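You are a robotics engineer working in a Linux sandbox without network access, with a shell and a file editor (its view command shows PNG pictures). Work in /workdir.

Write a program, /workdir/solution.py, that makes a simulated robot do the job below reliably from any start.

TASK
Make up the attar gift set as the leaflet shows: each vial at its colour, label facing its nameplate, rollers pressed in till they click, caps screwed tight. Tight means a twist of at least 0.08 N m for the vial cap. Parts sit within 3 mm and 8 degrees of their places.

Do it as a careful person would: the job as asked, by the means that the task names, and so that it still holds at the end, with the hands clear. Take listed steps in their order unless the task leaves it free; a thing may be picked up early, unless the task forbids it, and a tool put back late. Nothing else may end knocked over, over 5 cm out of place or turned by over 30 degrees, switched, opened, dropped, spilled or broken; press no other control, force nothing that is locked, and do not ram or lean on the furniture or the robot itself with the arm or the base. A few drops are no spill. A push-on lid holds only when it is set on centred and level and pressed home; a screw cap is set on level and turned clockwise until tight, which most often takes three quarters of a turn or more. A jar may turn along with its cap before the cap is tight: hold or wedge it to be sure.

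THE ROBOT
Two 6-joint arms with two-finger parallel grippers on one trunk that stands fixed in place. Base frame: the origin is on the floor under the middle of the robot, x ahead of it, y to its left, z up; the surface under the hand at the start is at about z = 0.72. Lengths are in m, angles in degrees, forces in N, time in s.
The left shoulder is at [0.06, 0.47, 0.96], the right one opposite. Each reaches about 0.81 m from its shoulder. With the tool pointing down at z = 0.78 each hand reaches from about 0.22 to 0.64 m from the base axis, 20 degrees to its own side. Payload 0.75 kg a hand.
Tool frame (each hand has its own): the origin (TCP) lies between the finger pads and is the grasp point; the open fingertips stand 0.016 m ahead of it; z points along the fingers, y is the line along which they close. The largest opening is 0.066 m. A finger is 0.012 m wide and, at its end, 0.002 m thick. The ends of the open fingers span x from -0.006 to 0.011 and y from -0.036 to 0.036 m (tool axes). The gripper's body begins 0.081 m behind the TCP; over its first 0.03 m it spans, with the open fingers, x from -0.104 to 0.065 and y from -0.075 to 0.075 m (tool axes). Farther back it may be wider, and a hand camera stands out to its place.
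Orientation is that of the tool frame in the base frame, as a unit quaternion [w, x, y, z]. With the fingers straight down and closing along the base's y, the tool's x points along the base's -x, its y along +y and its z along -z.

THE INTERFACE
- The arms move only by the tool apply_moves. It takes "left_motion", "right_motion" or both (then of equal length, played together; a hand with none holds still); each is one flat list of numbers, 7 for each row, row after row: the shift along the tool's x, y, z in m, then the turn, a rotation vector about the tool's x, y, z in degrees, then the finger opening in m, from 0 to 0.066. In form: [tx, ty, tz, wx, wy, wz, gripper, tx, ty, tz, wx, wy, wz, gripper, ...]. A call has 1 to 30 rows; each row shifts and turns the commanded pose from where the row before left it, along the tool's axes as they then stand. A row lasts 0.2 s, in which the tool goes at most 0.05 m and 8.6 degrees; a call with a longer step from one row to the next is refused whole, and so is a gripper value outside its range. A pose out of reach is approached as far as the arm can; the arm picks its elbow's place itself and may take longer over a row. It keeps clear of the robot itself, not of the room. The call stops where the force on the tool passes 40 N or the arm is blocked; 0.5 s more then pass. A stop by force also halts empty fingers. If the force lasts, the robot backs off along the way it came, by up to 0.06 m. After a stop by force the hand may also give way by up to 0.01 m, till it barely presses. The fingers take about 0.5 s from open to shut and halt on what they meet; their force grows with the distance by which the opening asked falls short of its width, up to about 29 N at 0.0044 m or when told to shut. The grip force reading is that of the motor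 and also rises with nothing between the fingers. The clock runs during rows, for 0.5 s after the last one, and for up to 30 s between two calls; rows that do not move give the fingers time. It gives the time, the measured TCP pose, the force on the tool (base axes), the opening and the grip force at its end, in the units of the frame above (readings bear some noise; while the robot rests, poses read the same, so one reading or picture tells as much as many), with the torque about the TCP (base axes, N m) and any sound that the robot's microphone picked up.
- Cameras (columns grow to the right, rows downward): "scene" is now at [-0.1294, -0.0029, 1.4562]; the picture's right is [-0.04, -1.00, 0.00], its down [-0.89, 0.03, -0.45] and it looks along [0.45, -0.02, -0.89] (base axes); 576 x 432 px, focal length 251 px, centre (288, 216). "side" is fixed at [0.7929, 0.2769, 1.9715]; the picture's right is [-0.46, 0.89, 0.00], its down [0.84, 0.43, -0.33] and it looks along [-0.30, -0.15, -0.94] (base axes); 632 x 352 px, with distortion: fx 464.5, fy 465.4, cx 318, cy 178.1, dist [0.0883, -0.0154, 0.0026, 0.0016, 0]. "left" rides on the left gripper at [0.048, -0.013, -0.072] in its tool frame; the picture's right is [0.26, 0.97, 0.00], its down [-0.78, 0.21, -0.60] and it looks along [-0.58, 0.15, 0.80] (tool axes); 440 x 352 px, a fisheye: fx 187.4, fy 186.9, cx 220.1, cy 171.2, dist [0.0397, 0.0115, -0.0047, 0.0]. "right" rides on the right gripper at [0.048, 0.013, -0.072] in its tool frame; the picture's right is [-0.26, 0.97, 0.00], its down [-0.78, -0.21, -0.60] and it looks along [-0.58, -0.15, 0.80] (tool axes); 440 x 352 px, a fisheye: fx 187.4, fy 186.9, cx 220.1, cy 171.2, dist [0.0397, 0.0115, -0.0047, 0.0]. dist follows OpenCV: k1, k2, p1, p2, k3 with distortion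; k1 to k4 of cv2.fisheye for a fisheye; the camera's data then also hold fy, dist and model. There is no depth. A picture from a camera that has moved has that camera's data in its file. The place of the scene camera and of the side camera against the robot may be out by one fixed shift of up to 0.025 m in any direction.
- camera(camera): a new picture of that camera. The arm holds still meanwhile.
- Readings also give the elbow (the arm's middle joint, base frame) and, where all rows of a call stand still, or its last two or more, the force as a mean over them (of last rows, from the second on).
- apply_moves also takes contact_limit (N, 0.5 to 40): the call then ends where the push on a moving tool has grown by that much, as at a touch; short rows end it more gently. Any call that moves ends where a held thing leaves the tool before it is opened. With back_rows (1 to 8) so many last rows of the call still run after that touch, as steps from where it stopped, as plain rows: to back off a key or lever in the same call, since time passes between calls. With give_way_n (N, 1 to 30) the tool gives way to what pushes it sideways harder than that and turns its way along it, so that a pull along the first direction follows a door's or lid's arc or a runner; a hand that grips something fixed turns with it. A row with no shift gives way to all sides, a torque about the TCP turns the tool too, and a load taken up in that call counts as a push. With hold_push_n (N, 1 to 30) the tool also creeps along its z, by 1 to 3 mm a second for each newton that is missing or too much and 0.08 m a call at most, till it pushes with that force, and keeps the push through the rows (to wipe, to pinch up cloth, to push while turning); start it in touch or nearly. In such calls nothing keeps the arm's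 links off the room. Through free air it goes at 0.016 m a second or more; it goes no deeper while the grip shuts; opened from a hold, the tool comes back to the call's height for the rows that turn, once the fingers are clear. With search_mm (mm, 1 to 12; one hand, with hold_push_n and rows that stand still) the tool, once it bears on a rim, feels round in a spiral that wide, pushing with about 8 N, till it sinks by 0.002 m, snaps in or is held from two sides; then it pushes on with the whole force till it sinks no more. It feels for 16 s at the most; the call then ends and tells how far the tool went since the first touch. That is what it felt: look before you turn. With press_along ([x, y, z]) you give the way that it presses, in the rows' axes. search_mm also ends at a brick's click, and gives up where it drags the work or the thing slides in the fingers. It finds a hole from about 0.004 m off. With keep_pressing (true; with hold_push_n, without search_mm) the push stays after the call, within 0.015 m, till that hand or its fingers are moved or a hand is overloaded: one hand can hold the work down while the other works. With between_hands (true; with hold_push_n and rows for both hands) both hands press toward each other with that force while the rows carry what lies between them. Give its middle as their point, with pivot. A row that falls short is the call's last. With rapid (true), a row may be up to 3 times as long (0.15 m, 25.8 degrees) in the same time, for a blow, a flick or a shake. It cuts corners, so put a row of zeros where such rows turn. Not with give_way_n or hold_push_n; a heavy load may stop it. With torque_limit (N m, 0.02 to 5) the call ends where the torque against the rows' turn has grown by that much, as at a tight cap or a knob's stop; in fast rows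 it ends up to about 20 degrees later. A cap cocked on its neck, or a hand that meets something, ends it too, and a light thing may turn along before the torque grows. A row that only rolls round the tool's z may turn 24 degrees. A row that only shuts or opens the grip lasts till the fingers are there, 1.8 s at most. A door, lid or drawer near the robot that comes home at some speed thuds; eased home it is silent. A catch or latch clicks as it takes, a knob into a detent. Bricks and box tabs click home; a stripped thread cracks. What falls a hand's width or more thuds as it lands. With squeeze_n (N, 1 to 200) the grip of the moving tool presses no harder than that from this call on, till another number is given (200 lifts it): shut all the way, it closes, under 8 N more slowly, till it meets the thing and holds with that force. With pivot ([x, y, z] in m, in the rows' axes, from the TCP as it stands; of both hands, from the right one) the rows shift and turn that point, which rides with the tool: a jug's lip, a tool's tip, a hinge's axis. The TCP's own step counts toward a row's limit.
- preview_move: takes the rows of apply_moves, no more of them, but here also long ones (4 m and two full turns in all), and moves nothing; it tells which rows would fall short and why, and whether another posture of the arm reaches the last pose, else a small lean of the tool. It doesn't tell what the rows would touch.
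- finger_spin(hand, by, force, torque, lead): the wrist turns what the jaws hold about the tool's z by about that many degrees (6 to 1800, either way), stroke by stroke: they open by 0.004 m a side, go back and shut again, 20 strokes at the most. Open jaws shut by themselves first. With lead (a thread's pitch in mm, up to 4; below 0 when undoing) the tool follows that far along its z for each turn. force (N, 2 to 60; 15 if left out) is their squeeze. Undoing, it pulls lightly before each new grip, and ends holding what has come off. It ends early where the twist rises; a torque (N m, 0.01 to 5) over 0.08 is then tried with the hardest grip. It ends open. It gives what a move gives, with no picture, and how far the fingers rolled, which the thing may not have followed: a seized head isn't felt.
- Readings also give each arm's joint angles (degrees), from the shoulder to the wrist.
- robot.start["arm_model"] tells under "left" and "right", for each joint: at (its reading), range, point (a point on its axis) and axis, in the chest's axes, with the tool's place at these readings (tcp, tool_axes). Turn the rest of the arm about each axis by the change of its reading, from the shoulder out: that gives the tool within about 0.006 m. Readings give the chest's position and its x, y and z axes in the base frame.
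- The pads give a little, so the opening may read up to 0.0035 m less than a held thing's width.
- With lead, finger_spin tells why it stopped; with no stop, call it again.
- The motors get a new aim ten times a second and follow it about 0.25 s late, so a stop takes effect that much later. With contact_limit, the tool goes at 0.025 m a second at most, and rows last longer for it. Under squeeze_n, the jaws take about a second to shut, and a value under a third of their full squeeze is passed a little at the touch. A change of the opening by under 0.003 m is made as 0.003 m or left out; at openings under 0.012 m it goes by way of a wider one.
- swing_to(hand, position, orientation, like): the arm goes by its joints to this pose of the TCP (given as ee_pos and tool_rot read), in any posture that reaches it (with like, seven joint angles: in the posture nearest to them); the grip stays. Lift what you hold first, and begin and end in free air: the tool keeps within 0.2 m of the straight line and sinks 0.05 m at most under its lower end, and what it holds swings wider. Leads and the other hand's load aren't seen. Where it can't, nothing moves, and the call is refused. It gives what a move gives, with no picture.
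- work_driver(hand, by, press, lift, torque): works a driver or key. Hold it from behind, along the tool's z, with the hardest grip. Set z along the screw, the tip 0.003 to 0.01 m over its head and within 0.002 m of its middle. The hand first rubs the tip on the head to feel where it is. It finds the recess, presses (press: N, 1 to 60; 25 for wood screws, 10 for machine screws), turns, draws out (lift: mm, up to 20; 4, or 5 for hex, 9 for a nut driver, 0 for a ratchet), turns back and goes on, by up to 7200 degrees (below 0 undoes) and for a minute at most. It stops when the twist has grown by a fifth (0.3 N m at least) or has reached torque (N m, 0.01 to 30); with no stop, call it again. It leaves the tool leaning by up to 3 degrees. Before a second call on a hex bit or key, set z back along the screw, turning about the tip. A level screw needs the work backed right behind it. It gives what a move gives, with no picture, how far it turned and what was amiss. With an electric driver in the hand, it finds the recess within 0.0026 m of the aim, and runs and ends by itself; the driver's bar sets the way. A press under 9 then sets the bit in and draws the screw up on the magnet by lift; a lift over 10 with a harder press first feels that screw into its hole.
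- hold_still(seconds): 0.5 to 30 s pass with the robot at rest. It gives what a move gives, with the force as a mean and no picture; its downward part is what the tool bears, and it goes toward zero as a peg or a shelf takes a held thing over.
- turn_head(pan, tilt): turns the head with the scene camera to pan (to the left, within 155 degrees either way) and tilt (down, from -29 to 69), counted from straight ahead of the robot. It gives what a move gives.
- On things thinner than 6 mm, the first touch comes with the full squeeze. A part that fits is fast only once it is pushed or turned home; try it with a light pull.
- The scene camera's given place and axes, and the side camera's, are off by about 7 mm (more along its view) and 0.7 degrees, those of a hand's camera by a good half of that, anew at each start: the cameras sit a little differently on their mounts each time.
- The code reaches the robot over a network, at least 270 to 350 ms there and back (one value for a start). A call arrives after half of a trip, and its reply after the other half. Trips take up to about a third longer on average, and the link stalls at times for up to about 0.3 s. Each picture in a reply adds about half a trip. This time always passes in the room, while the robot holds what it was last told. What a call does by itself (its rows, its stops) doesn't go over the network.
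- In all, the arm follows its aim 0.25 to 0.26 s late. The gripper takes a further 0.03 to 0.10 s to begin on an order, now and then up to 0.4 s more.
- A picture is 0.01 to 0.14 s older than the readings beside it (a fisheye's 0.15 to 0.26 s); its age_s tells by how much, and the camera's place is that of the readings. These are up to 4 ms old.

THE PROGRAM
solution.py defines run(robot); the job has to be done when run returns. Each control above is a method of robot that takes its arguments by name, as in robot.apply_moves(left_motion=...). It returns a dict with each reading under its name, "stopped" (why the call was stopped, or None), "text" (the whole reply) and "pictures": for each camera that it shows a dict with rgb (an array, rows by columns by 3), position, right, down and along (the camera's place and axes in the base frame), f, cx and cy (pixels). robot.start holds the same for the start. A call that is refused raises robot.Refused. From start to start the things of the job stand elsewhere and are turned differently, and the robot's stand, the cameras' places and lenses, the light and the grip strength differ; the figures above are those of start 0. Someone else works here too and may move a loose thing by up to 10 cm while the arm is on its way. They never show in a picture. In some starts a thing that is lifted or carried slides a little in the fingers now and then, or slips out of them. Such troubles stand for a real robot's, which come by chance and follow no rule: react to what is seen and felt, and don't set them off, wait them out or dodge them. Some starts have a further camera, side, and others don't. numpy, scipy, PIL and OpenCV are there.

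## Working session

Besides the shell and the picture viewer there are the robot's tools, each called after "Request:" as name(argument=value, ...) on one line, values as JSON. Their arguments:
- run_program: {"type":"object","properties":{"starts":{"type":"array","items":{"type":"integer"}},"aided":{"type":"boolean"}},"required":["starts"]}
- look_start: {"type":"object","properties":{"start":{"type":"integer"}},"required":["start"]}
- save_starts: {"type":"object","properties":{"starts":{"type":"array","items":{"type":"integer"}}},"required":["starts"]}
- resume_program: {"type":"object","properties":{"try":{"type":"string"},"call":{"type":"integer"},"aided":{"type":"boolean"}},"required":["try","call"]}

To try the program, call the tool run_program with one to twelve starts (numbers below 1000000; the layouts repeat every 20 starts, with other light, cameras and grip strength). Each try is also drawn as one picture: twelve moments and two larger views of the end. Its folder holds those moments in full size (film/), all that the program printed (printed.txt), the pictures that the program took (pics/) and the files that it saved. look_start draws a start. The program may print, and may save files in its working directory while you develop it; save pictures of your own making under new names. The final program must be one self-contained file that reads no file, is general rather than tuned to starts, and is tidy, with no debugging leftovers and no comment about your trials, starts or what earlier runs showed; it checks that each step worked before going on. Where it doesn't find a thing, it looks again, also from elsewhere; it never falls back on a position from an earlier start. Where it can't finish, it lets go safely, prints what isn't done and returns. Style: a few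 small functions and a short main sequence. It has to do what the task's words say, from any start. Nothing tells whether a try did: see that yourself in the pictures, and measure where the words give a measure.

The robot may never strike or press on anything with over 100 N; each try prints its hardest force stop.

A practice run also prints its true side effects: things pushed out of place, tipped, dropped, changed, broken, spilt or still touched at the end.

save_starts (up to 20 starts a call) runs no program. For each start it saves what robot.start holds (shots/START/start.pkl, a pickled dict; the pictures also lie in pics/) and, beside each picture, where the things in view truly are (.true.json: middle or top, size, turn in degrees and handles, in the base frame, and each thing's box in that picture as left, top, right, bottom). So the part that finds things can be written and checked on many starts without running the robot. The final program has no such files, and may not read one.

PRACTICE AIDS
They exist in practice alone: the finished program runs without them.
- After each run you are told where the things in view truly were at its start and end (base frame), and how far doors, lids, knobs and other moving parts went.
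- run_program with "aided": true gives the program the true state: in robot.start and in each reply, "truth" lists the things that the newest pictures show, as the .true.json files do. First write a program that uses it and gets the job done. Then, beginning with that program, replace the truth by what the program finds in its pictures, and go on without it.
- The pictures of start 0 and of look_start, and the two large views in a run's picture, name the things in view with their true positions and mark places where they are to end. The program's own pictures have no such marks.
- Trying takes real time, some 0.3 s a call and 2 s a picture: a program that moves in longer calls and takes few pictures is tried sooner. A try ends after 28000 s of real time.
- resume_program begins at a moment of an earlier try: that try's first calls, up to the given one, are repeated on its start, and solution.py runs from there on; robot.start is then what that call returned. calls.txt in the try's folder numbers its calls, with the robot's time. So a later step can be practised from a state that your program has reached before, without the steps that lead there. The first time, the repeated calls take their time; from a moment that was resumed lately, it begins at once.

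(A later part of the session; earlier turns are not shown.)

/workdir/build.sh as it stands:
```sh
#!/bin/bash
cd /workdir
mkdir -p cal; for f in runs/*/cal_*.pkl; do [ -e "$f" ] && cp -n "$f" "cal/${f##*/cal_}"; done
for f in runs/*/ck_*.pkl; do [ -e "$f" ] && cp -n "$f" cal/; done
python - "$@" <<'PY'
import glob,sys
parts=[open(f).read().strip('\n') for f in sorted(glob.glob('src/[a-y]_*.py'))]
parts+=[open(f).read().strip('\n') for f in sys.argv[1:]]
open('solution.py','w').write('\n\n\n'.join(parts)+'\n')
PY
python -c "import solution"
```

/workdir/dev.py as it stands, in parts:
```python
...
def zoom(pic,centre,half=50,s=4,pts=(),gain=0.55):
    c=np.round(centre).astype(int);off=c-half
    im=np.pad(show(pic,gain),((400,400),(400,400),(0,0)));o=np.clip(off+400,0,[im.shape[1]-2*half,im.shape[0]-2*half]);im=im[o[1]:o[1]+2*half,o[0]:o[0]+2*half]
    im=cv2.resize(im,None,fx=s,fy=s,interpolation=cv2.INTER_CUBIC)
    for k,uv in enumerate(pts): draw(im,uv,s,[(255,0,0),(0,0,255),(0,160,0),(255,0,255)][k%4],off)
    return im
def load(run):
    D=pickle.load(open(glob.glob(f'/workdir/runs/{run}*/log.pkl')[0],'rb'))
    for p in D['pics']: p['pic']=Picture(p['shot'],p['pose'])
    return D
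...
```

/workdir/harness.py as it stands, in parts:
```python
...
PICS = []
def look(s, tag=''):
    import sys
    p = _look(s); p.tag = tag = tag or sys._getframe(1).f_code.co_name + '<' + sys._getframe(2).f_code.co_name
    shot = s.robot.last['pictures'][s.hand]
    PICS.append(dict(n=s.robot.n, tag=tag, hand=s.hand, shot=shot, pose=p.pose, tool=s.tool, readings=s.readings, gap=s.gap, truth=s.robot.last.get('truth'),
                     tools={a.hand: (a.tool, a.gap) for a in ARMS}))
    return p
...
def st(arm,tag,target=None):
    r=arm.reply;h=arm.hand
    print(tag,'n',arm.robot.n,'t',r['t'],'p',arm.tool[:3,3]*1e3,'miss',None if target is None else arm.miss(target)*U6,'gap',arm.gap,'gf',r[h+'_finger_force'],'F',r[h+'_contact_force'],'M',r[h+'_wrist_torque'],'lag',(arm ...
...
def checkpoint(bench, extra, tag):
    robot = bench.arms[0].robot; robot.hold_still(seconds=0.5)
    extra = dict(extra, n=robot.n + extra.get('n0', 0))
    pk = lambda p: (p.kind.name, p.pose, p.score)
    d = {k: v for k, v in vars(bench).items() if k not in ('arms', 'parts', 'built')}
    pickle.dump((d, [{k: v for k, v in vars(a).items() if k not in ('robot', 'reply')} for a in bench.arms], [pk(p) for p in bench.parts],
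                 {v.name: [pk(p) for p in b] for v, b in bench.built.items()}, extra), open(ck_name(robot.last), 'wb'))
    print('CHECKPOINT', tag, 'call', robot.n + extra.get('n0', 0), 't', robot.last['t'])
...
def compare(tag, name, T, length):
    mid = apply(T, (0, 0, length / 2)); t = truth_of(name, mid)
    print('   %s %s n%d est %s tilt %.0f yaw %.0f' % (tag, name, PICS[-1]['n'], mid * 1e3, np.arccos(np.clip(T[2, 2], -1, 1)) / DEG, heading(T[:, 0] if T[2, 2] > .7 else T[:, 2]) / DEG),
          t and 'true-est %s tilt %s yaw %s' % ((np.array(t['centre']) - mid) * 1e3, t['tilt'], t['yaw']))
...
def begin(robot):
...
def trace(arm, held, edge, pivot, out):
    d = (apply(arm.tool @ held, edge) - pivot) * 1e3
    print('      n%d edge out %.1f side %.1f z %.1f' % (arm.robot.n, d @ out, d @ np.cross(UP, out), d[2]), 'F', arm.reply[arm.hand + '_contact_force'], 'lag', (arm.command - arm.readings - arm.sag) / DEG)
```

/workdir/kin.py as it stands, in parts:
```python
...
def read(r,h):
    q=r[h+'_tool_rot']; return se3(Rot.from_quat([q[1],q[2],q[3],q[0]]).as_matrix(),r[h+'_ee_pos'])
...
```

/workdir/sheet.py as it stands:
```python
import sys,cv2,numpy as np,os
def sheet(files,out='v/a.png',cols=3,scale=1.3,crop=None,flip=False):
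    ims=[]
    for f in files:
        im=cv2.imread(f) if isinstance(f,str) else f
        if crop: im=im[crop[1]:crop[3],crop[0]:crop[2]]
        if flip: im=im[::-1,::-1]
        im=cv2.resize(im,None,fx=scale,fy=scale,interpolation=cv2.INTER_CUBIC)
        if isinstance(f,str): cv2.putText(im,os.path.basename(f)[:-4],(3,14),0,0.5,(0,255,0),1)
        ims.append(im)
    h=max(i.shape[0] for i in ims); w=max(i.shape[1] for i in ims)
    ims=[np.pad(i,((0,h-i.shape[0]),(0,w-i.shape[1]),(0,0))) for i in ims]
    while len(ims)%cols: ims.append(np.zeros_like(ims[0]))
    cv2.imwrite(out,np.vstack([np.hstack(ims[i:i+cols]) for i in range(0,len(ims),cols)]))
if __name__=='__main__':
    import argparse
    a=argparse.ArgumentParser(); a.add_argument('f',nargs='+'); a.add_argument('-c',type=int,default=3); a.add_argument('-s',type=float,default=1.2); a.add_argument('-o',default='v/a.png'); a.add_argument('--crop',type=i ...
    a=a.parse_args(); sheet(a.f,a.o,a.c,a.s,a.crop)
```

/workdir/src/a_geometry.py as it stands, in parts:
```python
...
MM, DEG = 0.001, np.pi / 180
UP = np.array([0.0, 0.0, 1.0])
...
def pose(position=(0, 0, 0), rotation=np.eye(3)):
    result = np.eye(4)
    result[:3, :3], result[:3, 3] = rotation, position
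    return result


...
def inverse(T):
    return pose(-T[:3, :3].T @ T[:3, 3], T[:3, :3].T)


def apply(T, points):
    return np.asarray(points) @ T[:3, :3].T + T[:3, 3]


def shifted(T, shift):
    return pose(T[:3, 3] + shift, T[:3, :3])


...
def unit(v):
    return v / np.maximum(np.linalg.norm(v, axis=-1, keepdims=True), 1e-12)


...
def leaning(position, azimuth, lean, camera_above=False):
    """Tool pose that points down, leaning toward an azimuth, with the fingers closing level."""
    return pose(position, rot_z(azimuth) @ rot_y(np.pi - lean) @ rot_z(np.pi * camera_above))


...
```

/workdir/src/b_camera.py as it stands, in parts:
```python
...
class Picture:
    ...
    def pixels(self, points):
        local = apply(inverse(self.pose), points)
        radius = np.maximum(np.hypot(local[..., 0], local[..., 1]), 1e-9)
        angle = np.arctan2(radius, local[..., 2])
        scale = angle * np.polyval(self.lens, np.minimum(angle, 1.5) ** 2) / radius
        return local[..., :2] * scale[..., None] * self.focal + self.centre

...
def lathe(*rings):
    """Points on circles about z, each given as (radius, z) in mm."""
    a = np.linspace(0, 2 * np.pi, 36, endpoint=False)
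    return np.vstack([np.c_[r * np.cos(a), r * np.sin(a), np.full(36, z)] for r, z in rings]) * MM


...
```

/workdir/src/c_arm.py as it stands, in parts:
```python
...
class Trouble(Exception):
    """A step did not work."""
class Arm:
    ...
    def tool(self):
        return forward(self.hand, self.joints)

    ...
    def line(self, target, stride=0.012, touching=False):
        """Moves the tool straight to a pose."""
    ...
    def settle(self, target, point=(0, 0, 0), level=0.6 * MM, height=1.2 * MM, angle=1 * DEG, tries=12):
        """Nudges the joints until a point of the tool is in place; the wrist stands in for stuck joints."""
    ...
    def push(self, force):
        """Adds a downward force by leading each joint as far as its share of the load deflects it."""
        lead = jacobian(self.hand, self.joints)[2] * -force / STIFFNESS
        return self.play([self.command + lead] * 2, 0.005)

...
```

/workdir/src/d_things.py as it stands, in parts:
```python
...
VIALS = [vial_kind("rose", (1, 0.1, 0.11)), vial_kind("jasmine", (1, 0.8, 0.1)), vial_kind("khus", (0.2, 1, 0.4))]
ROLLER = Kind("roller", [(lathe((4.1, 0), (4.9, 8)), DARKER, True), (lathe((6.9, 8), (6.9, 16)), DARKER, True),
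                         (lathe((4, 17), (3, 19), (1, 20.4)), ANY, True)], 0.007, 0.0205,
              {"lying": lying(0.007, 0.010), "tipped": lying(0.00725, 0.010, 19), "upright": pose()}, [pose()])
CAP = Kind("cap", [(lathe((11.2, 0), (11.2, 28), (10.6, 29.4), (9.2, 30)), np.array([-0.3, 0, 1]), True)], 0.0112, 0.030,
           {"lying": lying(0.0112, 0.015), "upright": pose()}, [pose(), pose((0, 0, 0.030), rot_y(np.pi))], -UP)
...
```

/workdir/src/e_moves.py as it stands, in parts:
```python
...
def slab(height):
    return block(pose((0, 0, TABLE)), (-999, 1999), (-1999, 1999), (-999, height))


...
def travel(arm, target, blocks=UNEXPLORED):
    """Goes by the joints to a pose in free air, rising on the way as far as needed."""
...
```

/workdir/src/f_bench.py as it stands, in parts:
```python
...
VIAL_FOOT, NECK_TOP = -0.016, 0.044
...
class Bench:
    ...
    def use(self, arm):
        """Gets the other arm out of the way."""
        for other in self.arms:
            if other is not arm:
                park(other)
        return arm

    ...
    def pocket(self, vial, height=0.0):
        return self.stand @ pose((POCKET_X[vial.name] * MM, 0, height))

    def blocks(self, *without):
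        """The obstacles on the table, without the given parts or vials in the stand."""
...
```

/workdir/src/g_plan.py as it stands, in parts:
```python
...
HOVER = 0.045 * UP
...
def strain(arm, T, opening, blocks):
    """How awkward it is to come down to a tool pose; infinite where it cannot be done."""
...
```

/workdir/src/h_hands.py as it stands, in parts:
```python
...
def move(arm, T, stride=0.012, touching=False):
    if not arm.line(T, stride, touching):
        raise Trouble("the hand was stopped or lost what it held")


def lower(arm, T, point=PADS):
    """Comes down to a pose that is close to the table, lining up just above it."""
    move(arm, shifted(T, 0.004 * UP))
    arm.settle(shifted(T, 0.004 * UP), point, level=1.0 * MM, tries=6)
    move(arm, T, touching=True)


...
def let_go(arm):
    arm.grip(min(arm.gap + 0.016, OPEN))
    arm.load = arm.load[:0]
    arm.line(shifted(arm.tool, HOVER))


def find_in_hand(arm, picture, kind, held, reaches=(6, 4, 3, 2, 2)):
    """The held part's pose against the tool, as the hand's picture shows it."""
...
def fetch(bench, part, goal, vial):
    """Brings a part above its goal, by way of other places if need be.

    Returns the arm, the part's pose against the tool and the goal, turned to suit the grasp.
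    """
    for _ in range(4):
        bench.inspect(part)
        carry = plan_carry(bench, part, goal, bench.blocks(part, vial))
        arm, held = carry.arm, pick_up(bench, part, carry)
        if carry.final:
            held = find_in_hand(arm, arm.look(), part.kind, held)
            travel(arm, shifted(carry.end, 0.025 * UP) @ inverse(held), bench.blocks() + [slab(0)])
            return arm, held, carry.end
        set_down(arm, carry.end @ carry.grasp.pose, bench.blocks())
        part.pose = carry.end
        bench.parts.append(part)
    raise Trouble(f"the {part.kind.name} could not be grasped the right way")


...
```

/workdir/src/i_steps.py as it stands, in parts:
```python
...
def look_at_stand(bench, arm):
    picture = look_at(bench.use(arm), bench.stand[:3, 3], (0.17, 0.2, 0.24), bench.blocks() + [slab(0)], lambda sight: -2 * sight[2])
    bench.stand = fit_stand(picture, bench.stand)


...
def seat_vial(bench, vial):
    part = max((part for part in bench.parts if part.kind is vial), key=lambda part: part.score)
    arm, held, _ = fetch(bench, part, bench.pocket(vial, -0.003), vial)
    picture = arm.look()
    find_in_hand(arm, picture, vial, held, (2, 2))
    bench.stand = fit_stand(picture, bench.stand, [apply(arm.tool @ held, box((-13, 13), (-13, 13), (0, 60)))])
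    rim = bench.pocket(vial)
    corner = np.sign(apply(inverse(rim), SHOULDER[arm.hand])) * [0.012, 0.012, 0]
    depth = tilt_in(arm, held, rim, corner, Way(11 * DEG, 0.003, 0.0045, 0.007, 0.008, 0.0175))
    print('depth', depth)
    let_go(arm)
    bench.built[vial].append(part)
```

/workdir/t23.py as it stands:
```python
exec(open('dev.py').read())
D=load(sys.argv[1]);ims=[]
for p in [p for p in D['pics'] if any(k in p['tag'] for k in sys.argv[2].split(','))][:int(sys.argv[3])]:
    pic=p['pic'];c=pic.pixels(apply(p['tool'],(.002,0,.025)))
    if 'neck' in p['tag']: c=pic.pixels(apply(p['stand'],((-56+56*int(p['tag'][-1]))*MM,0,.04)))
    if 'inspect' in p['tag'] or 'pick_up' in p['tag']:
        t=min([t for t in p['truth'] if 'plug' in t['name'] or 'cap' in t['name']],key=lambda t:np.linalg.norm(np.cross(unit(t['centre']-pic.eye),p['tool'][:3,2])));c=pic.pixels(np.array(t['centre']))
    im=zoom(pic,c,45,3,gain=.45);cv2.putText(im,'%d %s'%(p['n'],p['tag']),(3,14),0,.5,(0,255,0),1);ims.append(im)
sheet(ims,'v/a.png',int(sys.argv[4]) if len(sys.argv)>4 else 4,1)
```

```bash
cd /workdir && R=$(ls runs | tail -1); echo $R; grep -v 'stand change\|fit fit_\|fit stand' runs/$R/out.txt | cut -c1-125; python t23.py $R fetch,hover,above,in,released 30 5 >/dev/null; python t23.py $R 'fetch<,hover,above,released' 12 4
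```

```text
014_start0
restore 0.0003162277660168514 /workdir/cal/ck_250.4000_0.4003_0.4708_0.9797_0.2835_-0.0494_0.8187.pkl 250.4
   inspected(3, 0.77) roller n13 est [427.13 216.25 726.96] tilt 90 yaw 19 true-est [0.87 1.75 0.04] tilt 90 yaw -162.0
PLAN roller left final pitch 55 cost 0.6  [0.42 0.21 0.73] [ 0.39 -0.05  0.78] cam z -0.57 0.82
   took n 19 t 287.3 p [433.68 217.99 739.87] miss [-1.86  0.64 -1.62  0.3   0.17 -0.2 ] gap 0.0131 gf 23.7 F [1.1, 0.8, 3.0]
   fit find_in_hand score 0.50 count 9 [-0.43 -0.1  -0.01  0.09 -2.54  0.07]
   held roller n21 est [426.33 214.91 771.02] tilt 92 yaw 19 true-est [ 1.67  1.09 -0.02] tilt 90 yaw 108.0
   fit find_in_hand score 0.50 count 14 [ 0.38  0.04  0.02 -0.05  4.81 -0.06]
   held roller n23 est [394.93 -47.9  818.65] tilt 4 yaw -118 true-est [ 2.07  1.9  -0.65] tilt 2 yaw 61.0
   vial rose n23 est [394.12 -49.54 758.  ] tilt 0 yaw -178 true-est [0.88 1.54 0.  ] tilt 0 yaw -178.0
   above n 26 t 300.9 p [400.27 -38.42 808.94] miss [-0.09  0.33 -0.54 -0.13 -0.03 -0.14] gap 0.0131 gf 23.4 F [-0.6, 1.6, 0.
   above roller n27 est [394.24 -49.87 800.76] tilt 0 yaw -118 true-est [0.76 1.87 0.24] tilt 3 yaw 61.0
CHECKPOINT above 0 call 28 t 302.7
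      n29 edge out 0.1 side -0.3 z -5.6 F [-8.1, 7.1, 3.2] lag [ 0.12  0.6  -0.01 -0.32 -0.37  0.32]
   in roller n30 est [394.37 -49.29 792.69] tilt 0 yaw -118 true-est [0.63 1.29 0.31] tilt 3 yaw 61.0
   released roller n33 est [394.12 -49.54 798.25] tilt 0 yaw -118 true-est [ 0.88  0.54 -6.25] tilt 0 yaw 60.0
   vial rose n33 est [394.12 -49.54 758.  ] tilt 0 yaw -178 true-est [0.88 1.54 0.  ] tilt 0 yaw -178.0
   inspected(3, 0.79) roller n45 est [297.84 259.06 727.  ] tilt 90 yaw 68 true-est [ 2.16  0.94 -0.  ] tilt 90 yaw -111.0
PLAN roller left final pitch 65 cost 1.0  [0.29 0.25 0.73] [ 0.34 -0.05  0.78] cam z -0.42 0.91
   took n 52 t 343.3 p [301.81 264.42 739.35] miss [-1.26 -0.69 -0.41  0.08  0.04 -0.4 ] gap 0.013 gf 25.5 F [-2.7, 1.1, 3.8]
   fit find_in_hand score 0.56 count 10 [-0.19  0.08 -0.01 -0.05  0.18 -0.08]
   held roller n54 est [304.42 256.67 775.29] tilt 90 yaw 68 true-est [1.58 0.33 0.71] tilt 90 yaw -12.0
   fit find_in_hand score 0.23 count 8 [-0.23 -0.25 -0.02  0.07 -6.48  0.01]
   held roller n56 est [336.83 -47.75 809.48] tilt 7 yaw -104 true-est [0.17 0.75 0.52] tilt 1 yaw 79.0
TROUBLE the stand is not where it was seen
CHECKPOINT rollers call 57 t 354.1
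```

View /workdir/v/a.png

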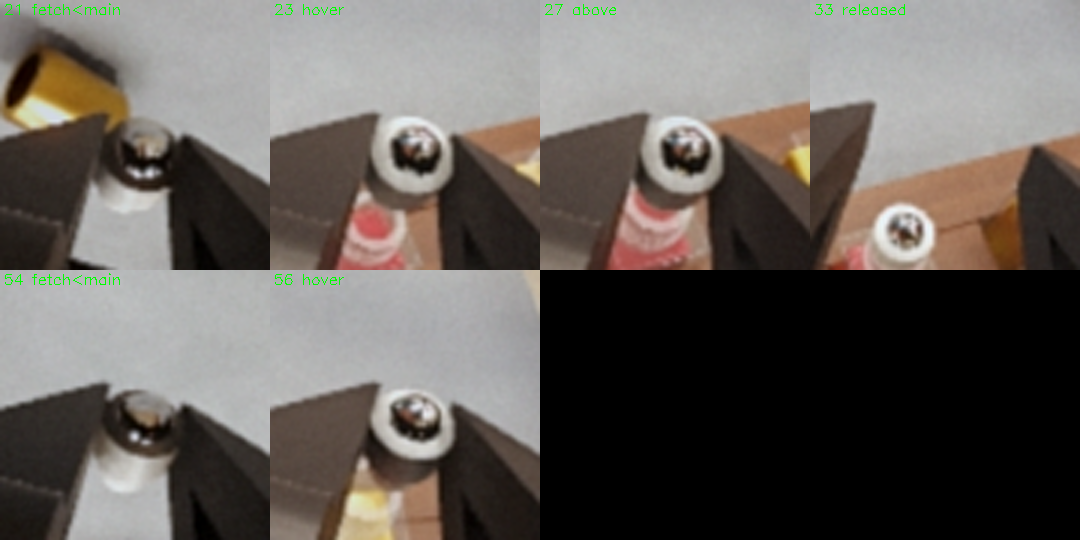

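```bash
cd /workdir && python - <<'EOF'
s=open('src/h_hands.py').read()
s=s.replace('''            held = find_in_hand(arm, arm.look(), part.kind, held)
            travel(arm, shifted(carry.end, 0.025 * UP) @ inverse(held), bench.blocks() + [slab(0)])
''','''            picture = arm.look()
            if part.kind is not ROLLER:
                held = find_in_hand(arm, picture, part.kind, held)
            T = carry.end @ inverse(held)
            back = 0 if part.kind in VIALS else 3 * part.kind.radius + 0.022
            ahead = unit((T[:3, 2] + 0.1 * T[:3, 0]) * [1, 1, 0])
            travel(arm, shifted(T, 0.028 * UP - back * ahead), bench.blocks() + [slab(0)])
''')
open('src/h_hands.py','w').write(s)
s=open('src/i_steps.py').read()
s+='''

def upright_hold(bench, vial, height, opening):
    """The arm and the tool pose that best bring the fingertips straight down to a height over the vial's rim."""
    tips = bench.pocket(vial, NECK_TOP + height)[:3, 3]
    poses = [leaning(tips, turn * DEG, 0) @ pose((-2.5 * MM, 0, -0.016)) for turn in range(0, 360, 15)]
    options = [(strain(arm, T, opening, bench.blocks(vial)), arm, T) for arm in bench.arms for T in poses]
    cost, arm, T = min(options, key=lambda option: option[0])
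    if cost == np.inf:
        raise Trouble(f"the {vial.name} vial is out of reach")
    return bench.use(arm), T
'''
open('src/i_steps.py','w').write(s)
EOF
cat > exp.py <<'EOF'
def tagged(arm,tag,bench,k,**kw):
    p=arm.look(tag);PICS[-1].update(stand=bench.stand,k=k,**kw);return p
def put_on(bench,kind,k,depth):
    vial=VIALS[k];part=max((p for p in bench.parts if p.kind is kind), key=lambda p:p.score)
    look_at_stand(bench, bench.arms[0])
    arm, held, end = fetch(bench, part, bench.pocket(vial, NECK_TOP-.004), vial)
    tagged(arm,'hover',bench,k,held=held,kind=kind.name)
    compare('vial',vial.name,bench.pocket(vial,VIAL_FOOT),.06)
    rim = pose(bench.pocket(vial, NECK_TOP)[:3,3], end[:3,:3])
    T=shifted(rim,(.002 if kind is ROLLER else .003)*UP)@inverse(held);move(arm,shifted(T,.018*UP));move(arm,T);arm.settle(T,held[:3,3],level=.5*MM)
    tagged(arm,'above',bench,k,held=held,kind=kind.name);compare('above',kind.name,arm.tool@held,kind.length)
    move(arm,shifted(rim,-depth*UP)@inverse(held),.004,True);trace(arm,held,np.zeros(3),rim[:3,3],np.array([1.,0,0]))
    arm.look('in');compare('in',kind.name,arm.tool@held,kind.length)
    let_go(arm);tagged(arm,'released',bench,k);compare('released',kind.name,rim,kind.length)
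    bench.built[vial].append(part);return rim
def main(robot):
    bench, extra = begin(robot)
    for k,vial in enumerate(VIALS):
        rim=put_on(bench,ROLLER,k,.005)
        arm,T=upright_hold(bench,vial,.0142,.004);arm.opening=.004
        travel(arm,shifted(T,HOVER),bench.blocks()+[slab(0)]);tagged(arm,'prepress',bench,k)
        lower(arm,shifted(T,-.001*UP));st(arm,'   touch',T)
        for F in (8,6,6,6,4):
            ok=arm.push(F);st(arm,'   push',T)
            if not ok or 'click' in arm.reply['text']: break
        arm.line(shifted(T,HOVER));tagged(arm,'pressed',bench,k);compare('pressed','roller',rim,.0205)
    checkpoint(bench, extra, 'rollers')
    for k,vial in enumerate(VIALS):
        rim=put_on(bench,CAP,k,.005)
    checkpoint(bench, extra, 'caps')
EOF
./build.sh harness.py exp.py
```

```text
(no output)
```

Request:
resume_program(try="011_start6", call=146, aided=true)

```text
start 6: the program ran to its end; ended at 570 s after 154 calls; force stops 0; side effects: none; picture: runs/015_start6/film.png
truly, at the start (base frame, m): attar gift stand middle [0.504, -0.091, 0.732], turned -27.0 degrees; rose attar vial middle [0.519, -0.312, 0.75], turned -47.0 degrees; jasmine attar vial middle [0.589, -0.197, 0.75], turned 29.0 degrees; khus attar vial middle [0.305, -0.122, 0.75], turned -130.0 degrees; roller plug middle [0.336, 0.087, 0.727], turned -84.0 degrees; vial cap middle [0.341, 0.142, 0.731], turned -57.0 degrees; roller plug middle [0.385, 0.208, 0.727], turned -104.0 degrees; vial cap middle [0.415, 0.153, 0.731], turned 71.0 degrees; roller plug middle [0.544, 0.008, 0.727], turned 31.0 degrees; vial cap middle [0.422, 0.278, 0.731], turned 176.0 degrees; leaflet middle [0.749, -0.07, 0.853], turned -99.0 degrees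; new dial middle [0.49, -0.49, 0.727], turned -90.0 degrees
truly, at the end (base frame, m): attar gift stand middle [0.347, -0.048, 0.732], turned -10.0 degrees; rose attar vial middle [0.292, -0.038, 0.758], turned -10.0 degrees; jasmine attar vial middle [0.347, -0.048, 0.758], turned -11.0 degrees; khus attar vial middle [0.402, -0.059, 0.758], turned -10.0 degrees; roller plug middle [0.402, -0.059, 0.791], turned 90.0 degrees; vial cap middle [0.421, 0.093, 0.732], turned 31.0 degrees; roller plug middle [0.287, -0.039, 0.794], turned 34.0 degrees; vial cap middle [0.415, 0.153, 0.731], turned 71.0 degrees; roller plug middle [0.347, -0.048, 0.791], turned -39.0 degrees; vial cap middle [0.422, 0.278, 0.731], turned 176.0 degrees; new dial middle [0.49, -0.49, 0.727], turned -90.0 degrees; knurled dome nut middle [0.42, -0.74, 0.784], turned -90.0 degrees; minute hand middle [0.439, -0.74, 0.774], turned -90.0 degrees; hour hand middle [0.432, -0.74, 0.765], turned -90.0 degrees; knurled ring nut middle [0.42, -0.74, 0.757], turned -90.0 degrees; stained dial middle [0.42, -0.74, 0.757], turned -90.0 degrees
on
    arm, held, end = fetch(bench, part, bench.pocket(vial, NECK_TOP-.004), vial)
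                     ~~~~~^^^^^^^^^^^^^^^^^^^^^^^^^^^^^^^^^^^^^^^^^^^^^^^^^^^^^^
  File "solution.py", line 1208, in fetch
    bench.inspect(part)
    ~~~~~~~~~~~~~^^^^^^
  File "solution.py", line 1446, in inspect
    r = _insp(s, part, *a); compare('inspected(%d, %.2f)' % (len(r), part.score), part.kind.name, part.pose, part.kind.length); return r
  File "solution.py", line 980, in inspect
    raise Trouble(f"the {part.kind.name} is not where it was seen")
<run_path>.Trouble: the cap is not where it was seen
```

```bash
cd /workdir && R=$(ls runs | tail -1); echo $R; grep -v 'stand change\|fit fit_\|fit stand\|took\|fit find' runs/$R/out.txt | sed 's/ gap .* F / F /; s/ M \[.*//; s/ p \[[^]]*\]//; s/ lag .*//' | cut -c1-125
```

```text
015_start6
restore 0.0003162277660168755 /workdir/cal/ck_279.7000_0.3883_0.4699_0.9772_0.3990_-0.0615_0.8142.pkl 279.7
   inspected(3, 0.65) roller n9 est [391.52 205.86 726.1 ] tilt 90 yaw 75 true-est [-6.52  2.14  0.9 ] tilt 90 yaw -104.0
PLAN roller left final pitch 55 cost 1.0  [0.39 0.2  0.73] [ 0.3  -0.04  0.78] cam z -0.57 0.82
   vial rose n19 est [295.48 -40.72 758.  ] tilt 0 yaw -10 true-est [-2.48  2.72  0.  ] tilt 0 yaw -11.0
   above roller n23 est [295.47 -40.34 799.75] tilt 0 yaw -130 true-est [-3.47  3.34 -0.75] tilt 0 yaw 39.0
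      n24 edge out 0.3 side -1.5 z -2.3 F [-6.0, 5.9, 4.0]
   in roller n25 est [295.8  -42.12 795.94] tilt 1 yaw -130 true-est [-2.8   3.12 -0.94] tilt 0 yaw 39.0
   released roller n28 est [295.48 -40.72 798.25] tilt 0 yaw -130 true-est [-8.48  1.72 -4.25] tilt 46 yaw 34.0
   touch n 35 t 348.5 miss [-1.34 -0.75 -0.96 -0.12  0.3  -0.06] F [0.6, 1.0, 8.4]
   push n 36 t 350.1 miss [-1.14 -0.87 -0.88 -0.17  0.24  0.08] F [1.1, 2.2, 17.8]
   push n 37 t 351.6 miss [-0.46  0.02 -0.71 -0.17  0.23  0.07] F [-0.9, -1.3, 21.3]
   push n 38 t 353.0 miss [-0.51 -0.15 -0.73 -0.23  0.18  0.13] F [1.5, 0.9, 26.6]
   push n 39 t 354.4 miss [-0.49 -0.1  -0.6  -0.3   0.1   0.12] F [0.6, 3.2, 33.9]
   push n 40 t 355.9 miss [-0.44  0.07 -0.71 -0.26  0.08  0.12] F [-0.3, -0.4, 36.4]
   pressed roller n42 est [295.48 -40.72 798.25] tilt 0 yaw -130 true-est [-8.48  2.72 -4.25] tilt 46 yaw 34.0
   inspected(3, 0.74) roller n51 est [549.25   3.7  727.28] tilt 90 yaw -146 true-est [-5.25  4.3  -0.28] tilt 90 yaw 31.0
PLAN roller right final pitch 55 cost 1.1  [0.56 0.01 0.73] [ 0.35 -0.05  0.78] cam z -0.57 0.82
   vial jasmine n65 est [350.75 -50.25 758.  ] tilt 0 yaw -10 true-est [-2.75  2.25  0.  ] tilt 0 yaw -10.0
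   above roller n70 est [351.14 -50.33 800.49] tilt 0 yaw 140 true-est [-5.14  2.33  0.51] tilt 1 yaw -39.0
      n71 edge out 1.2 side -0.4 z -4.2 F [-4.7, -4.3, 4.2]
   in roller n72 est [351.92 -50.66 794.03] tilt 0 yaw 140 true-est [-4.92  2.66  0.97] tilt 0 yaw -38.0
   released roller n75 est [350.75 -50.25 798.25] tilt 0 yaw 140 true-est [-3.75  2.25 -6.25] tilt 0 yaw -39.0
   touch n 81 t 433.2 miss [-0.24  0.42  0.04  0.2   0.05  0.27] F [-0.1, -0.2, 5.0]
  [82 apply_moves] 434.9 None ['heard: snap']
   push n 82 t 434.9 miss [-0.68  0.69  1.73 -0.03  0.16  0.28] F [-0.4, 0.1, 15.1]
   push n 83 t 436.3 miss [-0.54  0.96  1.72 -0.    0.04  0.26] F [2.0, 2.3, 19.1]
   push n 84 t 437.8 miss [-0.55  1.14  1.82  0.03  0.03  0.26] F [-0.3, -1.0, 25.0]
   push n 85 t 439.2 miss [-0.75  1.19  1.72 -0.06 -0.04  0.28] F [3.1, 4.6, 33.3]
   push n 86 t 440.6 miss [-0.55  1.4   1.66 -0.04 -0.05  0.27] F [1.7, 2.7, 34.9]
   pressed roller n88 est [350.75 -50.25 798.25] tilt 0 yaw 140 true-est [-3.75  2.25 -7.25] tilt 0 yaw -39.0
   inspected(3, 0.77) roller n97 est [341.12  84.85 726.81] tilt 90 yaw 95 true-est [-5.12  2.15  0.19] tilt 90 yaw -84.0
PLAN roller left final pitch 55 cost 1.2  [0.34 0.07 0.73] [ 0.41 -0.06  0.78] cam z -0.57 0.82
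   vial khus n108 est [406.19 -60.35 758.  ] tilt 0 yaw -10 true-est [-4.19  2.35  0.  ] tilt 0 yaw -10.0
   above roller n117 est [406.27 -60.8  801.01] tilt 0 yaw -101 true-est [-4.27  3.8  -2.01] tilt 1 yaw 90.0
      n118 edge out 0.7 side -1.4 z -2.5 F [0.7, 1.3, 3.5]
   in roller n119 est [406.82 -61.72 795.72] tilt 0 yaw -101 true-est [-4.82  3.72 -1.72] tilt 1 yaw 90.0
   released roller n122 est [406.19 -60.35 798.25] tilt 0 yaw -100 true-est [-4.19  2.35 -6.25] tilt 0 yaw 89.0
   touch n 133 t 523.9 miss [-2.61 -0.39 -0.88 -0.27  0.4   0.19] F [8.7, 7.3, -2.7]
   push n 134 t 525.5 miss [-1.31  0.71  0.11 -0.29  0.42  0.25] F [6.0, 6.9, 3.7]
   push n 135 t 527.0 miss [-0.98  0.95  0.16 -0.26  0.39  0.25] F [5.8, 6.7, 10.0]
   push n 136 t 528.4 miss [0.1  1.69 0.21 0.11 0.3  0.29] F [-0.7, -2.0, 12.8]
  [137 apply_moves] 529.9 None ['heard: snap']
   push n 137 t 529.9 miss [-0.35  1.83  1.31 -0.03  0.2   0.16] F [1.4, 1.0, 16.1]
   push n 138 t 531.3 miss [-0.71  1.4   1.49 -0.17  0.33  0.14] F [7.7, 8.3, 24.4]
   pressed roller n140 est [406.19 -60.35 798.25] tilt 0 yaw -100 true-est [-4.19  1.35 -7.25] tilt 0 yaw 90.0
CHECKPOINT rollers call 141 t 536.2
Traceback (most recent call last):
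  File "solution.py", line 1357, in run
    try: main(Spy(robot))
         ~~~~^^^^^^^^^^^^
  File "solution.py", line 1490, in main
    rim=put_on(bench,CAP,k,.005)
  File "solution.py", line 1467, in put_on
    arm, held, end = fetch(bench, part, bench.pocket(vial, NECK_TOP-.004), vial)
                     ~~~~~^^^^^^^^^^^^^^^^^^^^^^^^^^^^^^^^^^^^^^^^^^^^^^^^^^^^^^
  File "solution.py", line 1208, in fetch
    bench.inspect(part)
    ~~~~~~~~~~~~~^^^^^^
  File "solution.py", line 1446, in inspect
    r = _insp(s, part, *a); compare('inspected(%d, %.2f)' % (len(r), part.score), part.kind.name, part.pose, part.kind.length
  File "solution.py", line 980, in inspect
    raise Trouble(f"the {part.kind.name} is not where it was seen")
<run_path>.Trouble: the cap is not where it was seen
```

```bash
cd /workdir && cat > t24.py <<'EOF'
exec(open('dev.py').read())
D=load(sys.argv[1]);ims=[]
for p in [p for p in D['pics'] if p['tag'] in sys.argv[2].split(',') and 'k' in p][int(sys.argv[3]):int(sys.argv[4])]:
    pic=p['pic'];N=p['stand']@pose(((-56+56*p['k'])*MM,0,NECK_TOP));c=pic.pixels(N[:3,3]+.004*UP)
    im=zoom(pic,c,40,3,[pic.pixels(apply(N,lathe((7.3,0))[::3]))],gain=.45);cv2.putText(im,'%d %s'%(p['n'],p['tag']),(3,14),0,.5,(0,255,0),1);ims.append(im)
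sheet(ims,'v/a.png',int(sys.argv[5]),1)
EOF
python t24.py 015_start6 hover,above,released,prepress,pressed 0 15 5; python - <<'EOF'
exec(open('/workdir/dev.py').read())
D=load('015_start6')
for l in D['log']:
    if 24<=l[1]<=27 and l[2]!='camera': r=l[4];print(l[1],r['left_ee_pos'],r['left_opening'],r['left_contact_force'],(np.array(l[3]['left_motion']).reshape(-1,7)[:,:3]*1e3).round(1).tolist()[:4])
EOF
```

```text
24 [0.3113, -0.0287, 0.8118] 0.0132 [-6.0, 5.9, 4.0] [[-2.7, -0.1, 2.0], [-2.7, -0.1, 2.0], [-2.7, -0.1, 2.0], [-2.7, -0.1, 2.0]]
26 [0.3128, -0.0294, 0.811] 0.0292 [0.3, 0.8, 1.6] [[0.0, 0.0, 0.0]]
27 [0.3131, -0.0295, 0.8555] 0.0292 [6.6, -6.9, -3.8] [[5.5, -1.5, -4.0], [5.5, -1.5, -4.0], [6.4, 0.3, -3.9], [6.3, 0.4, -3.9]]
```

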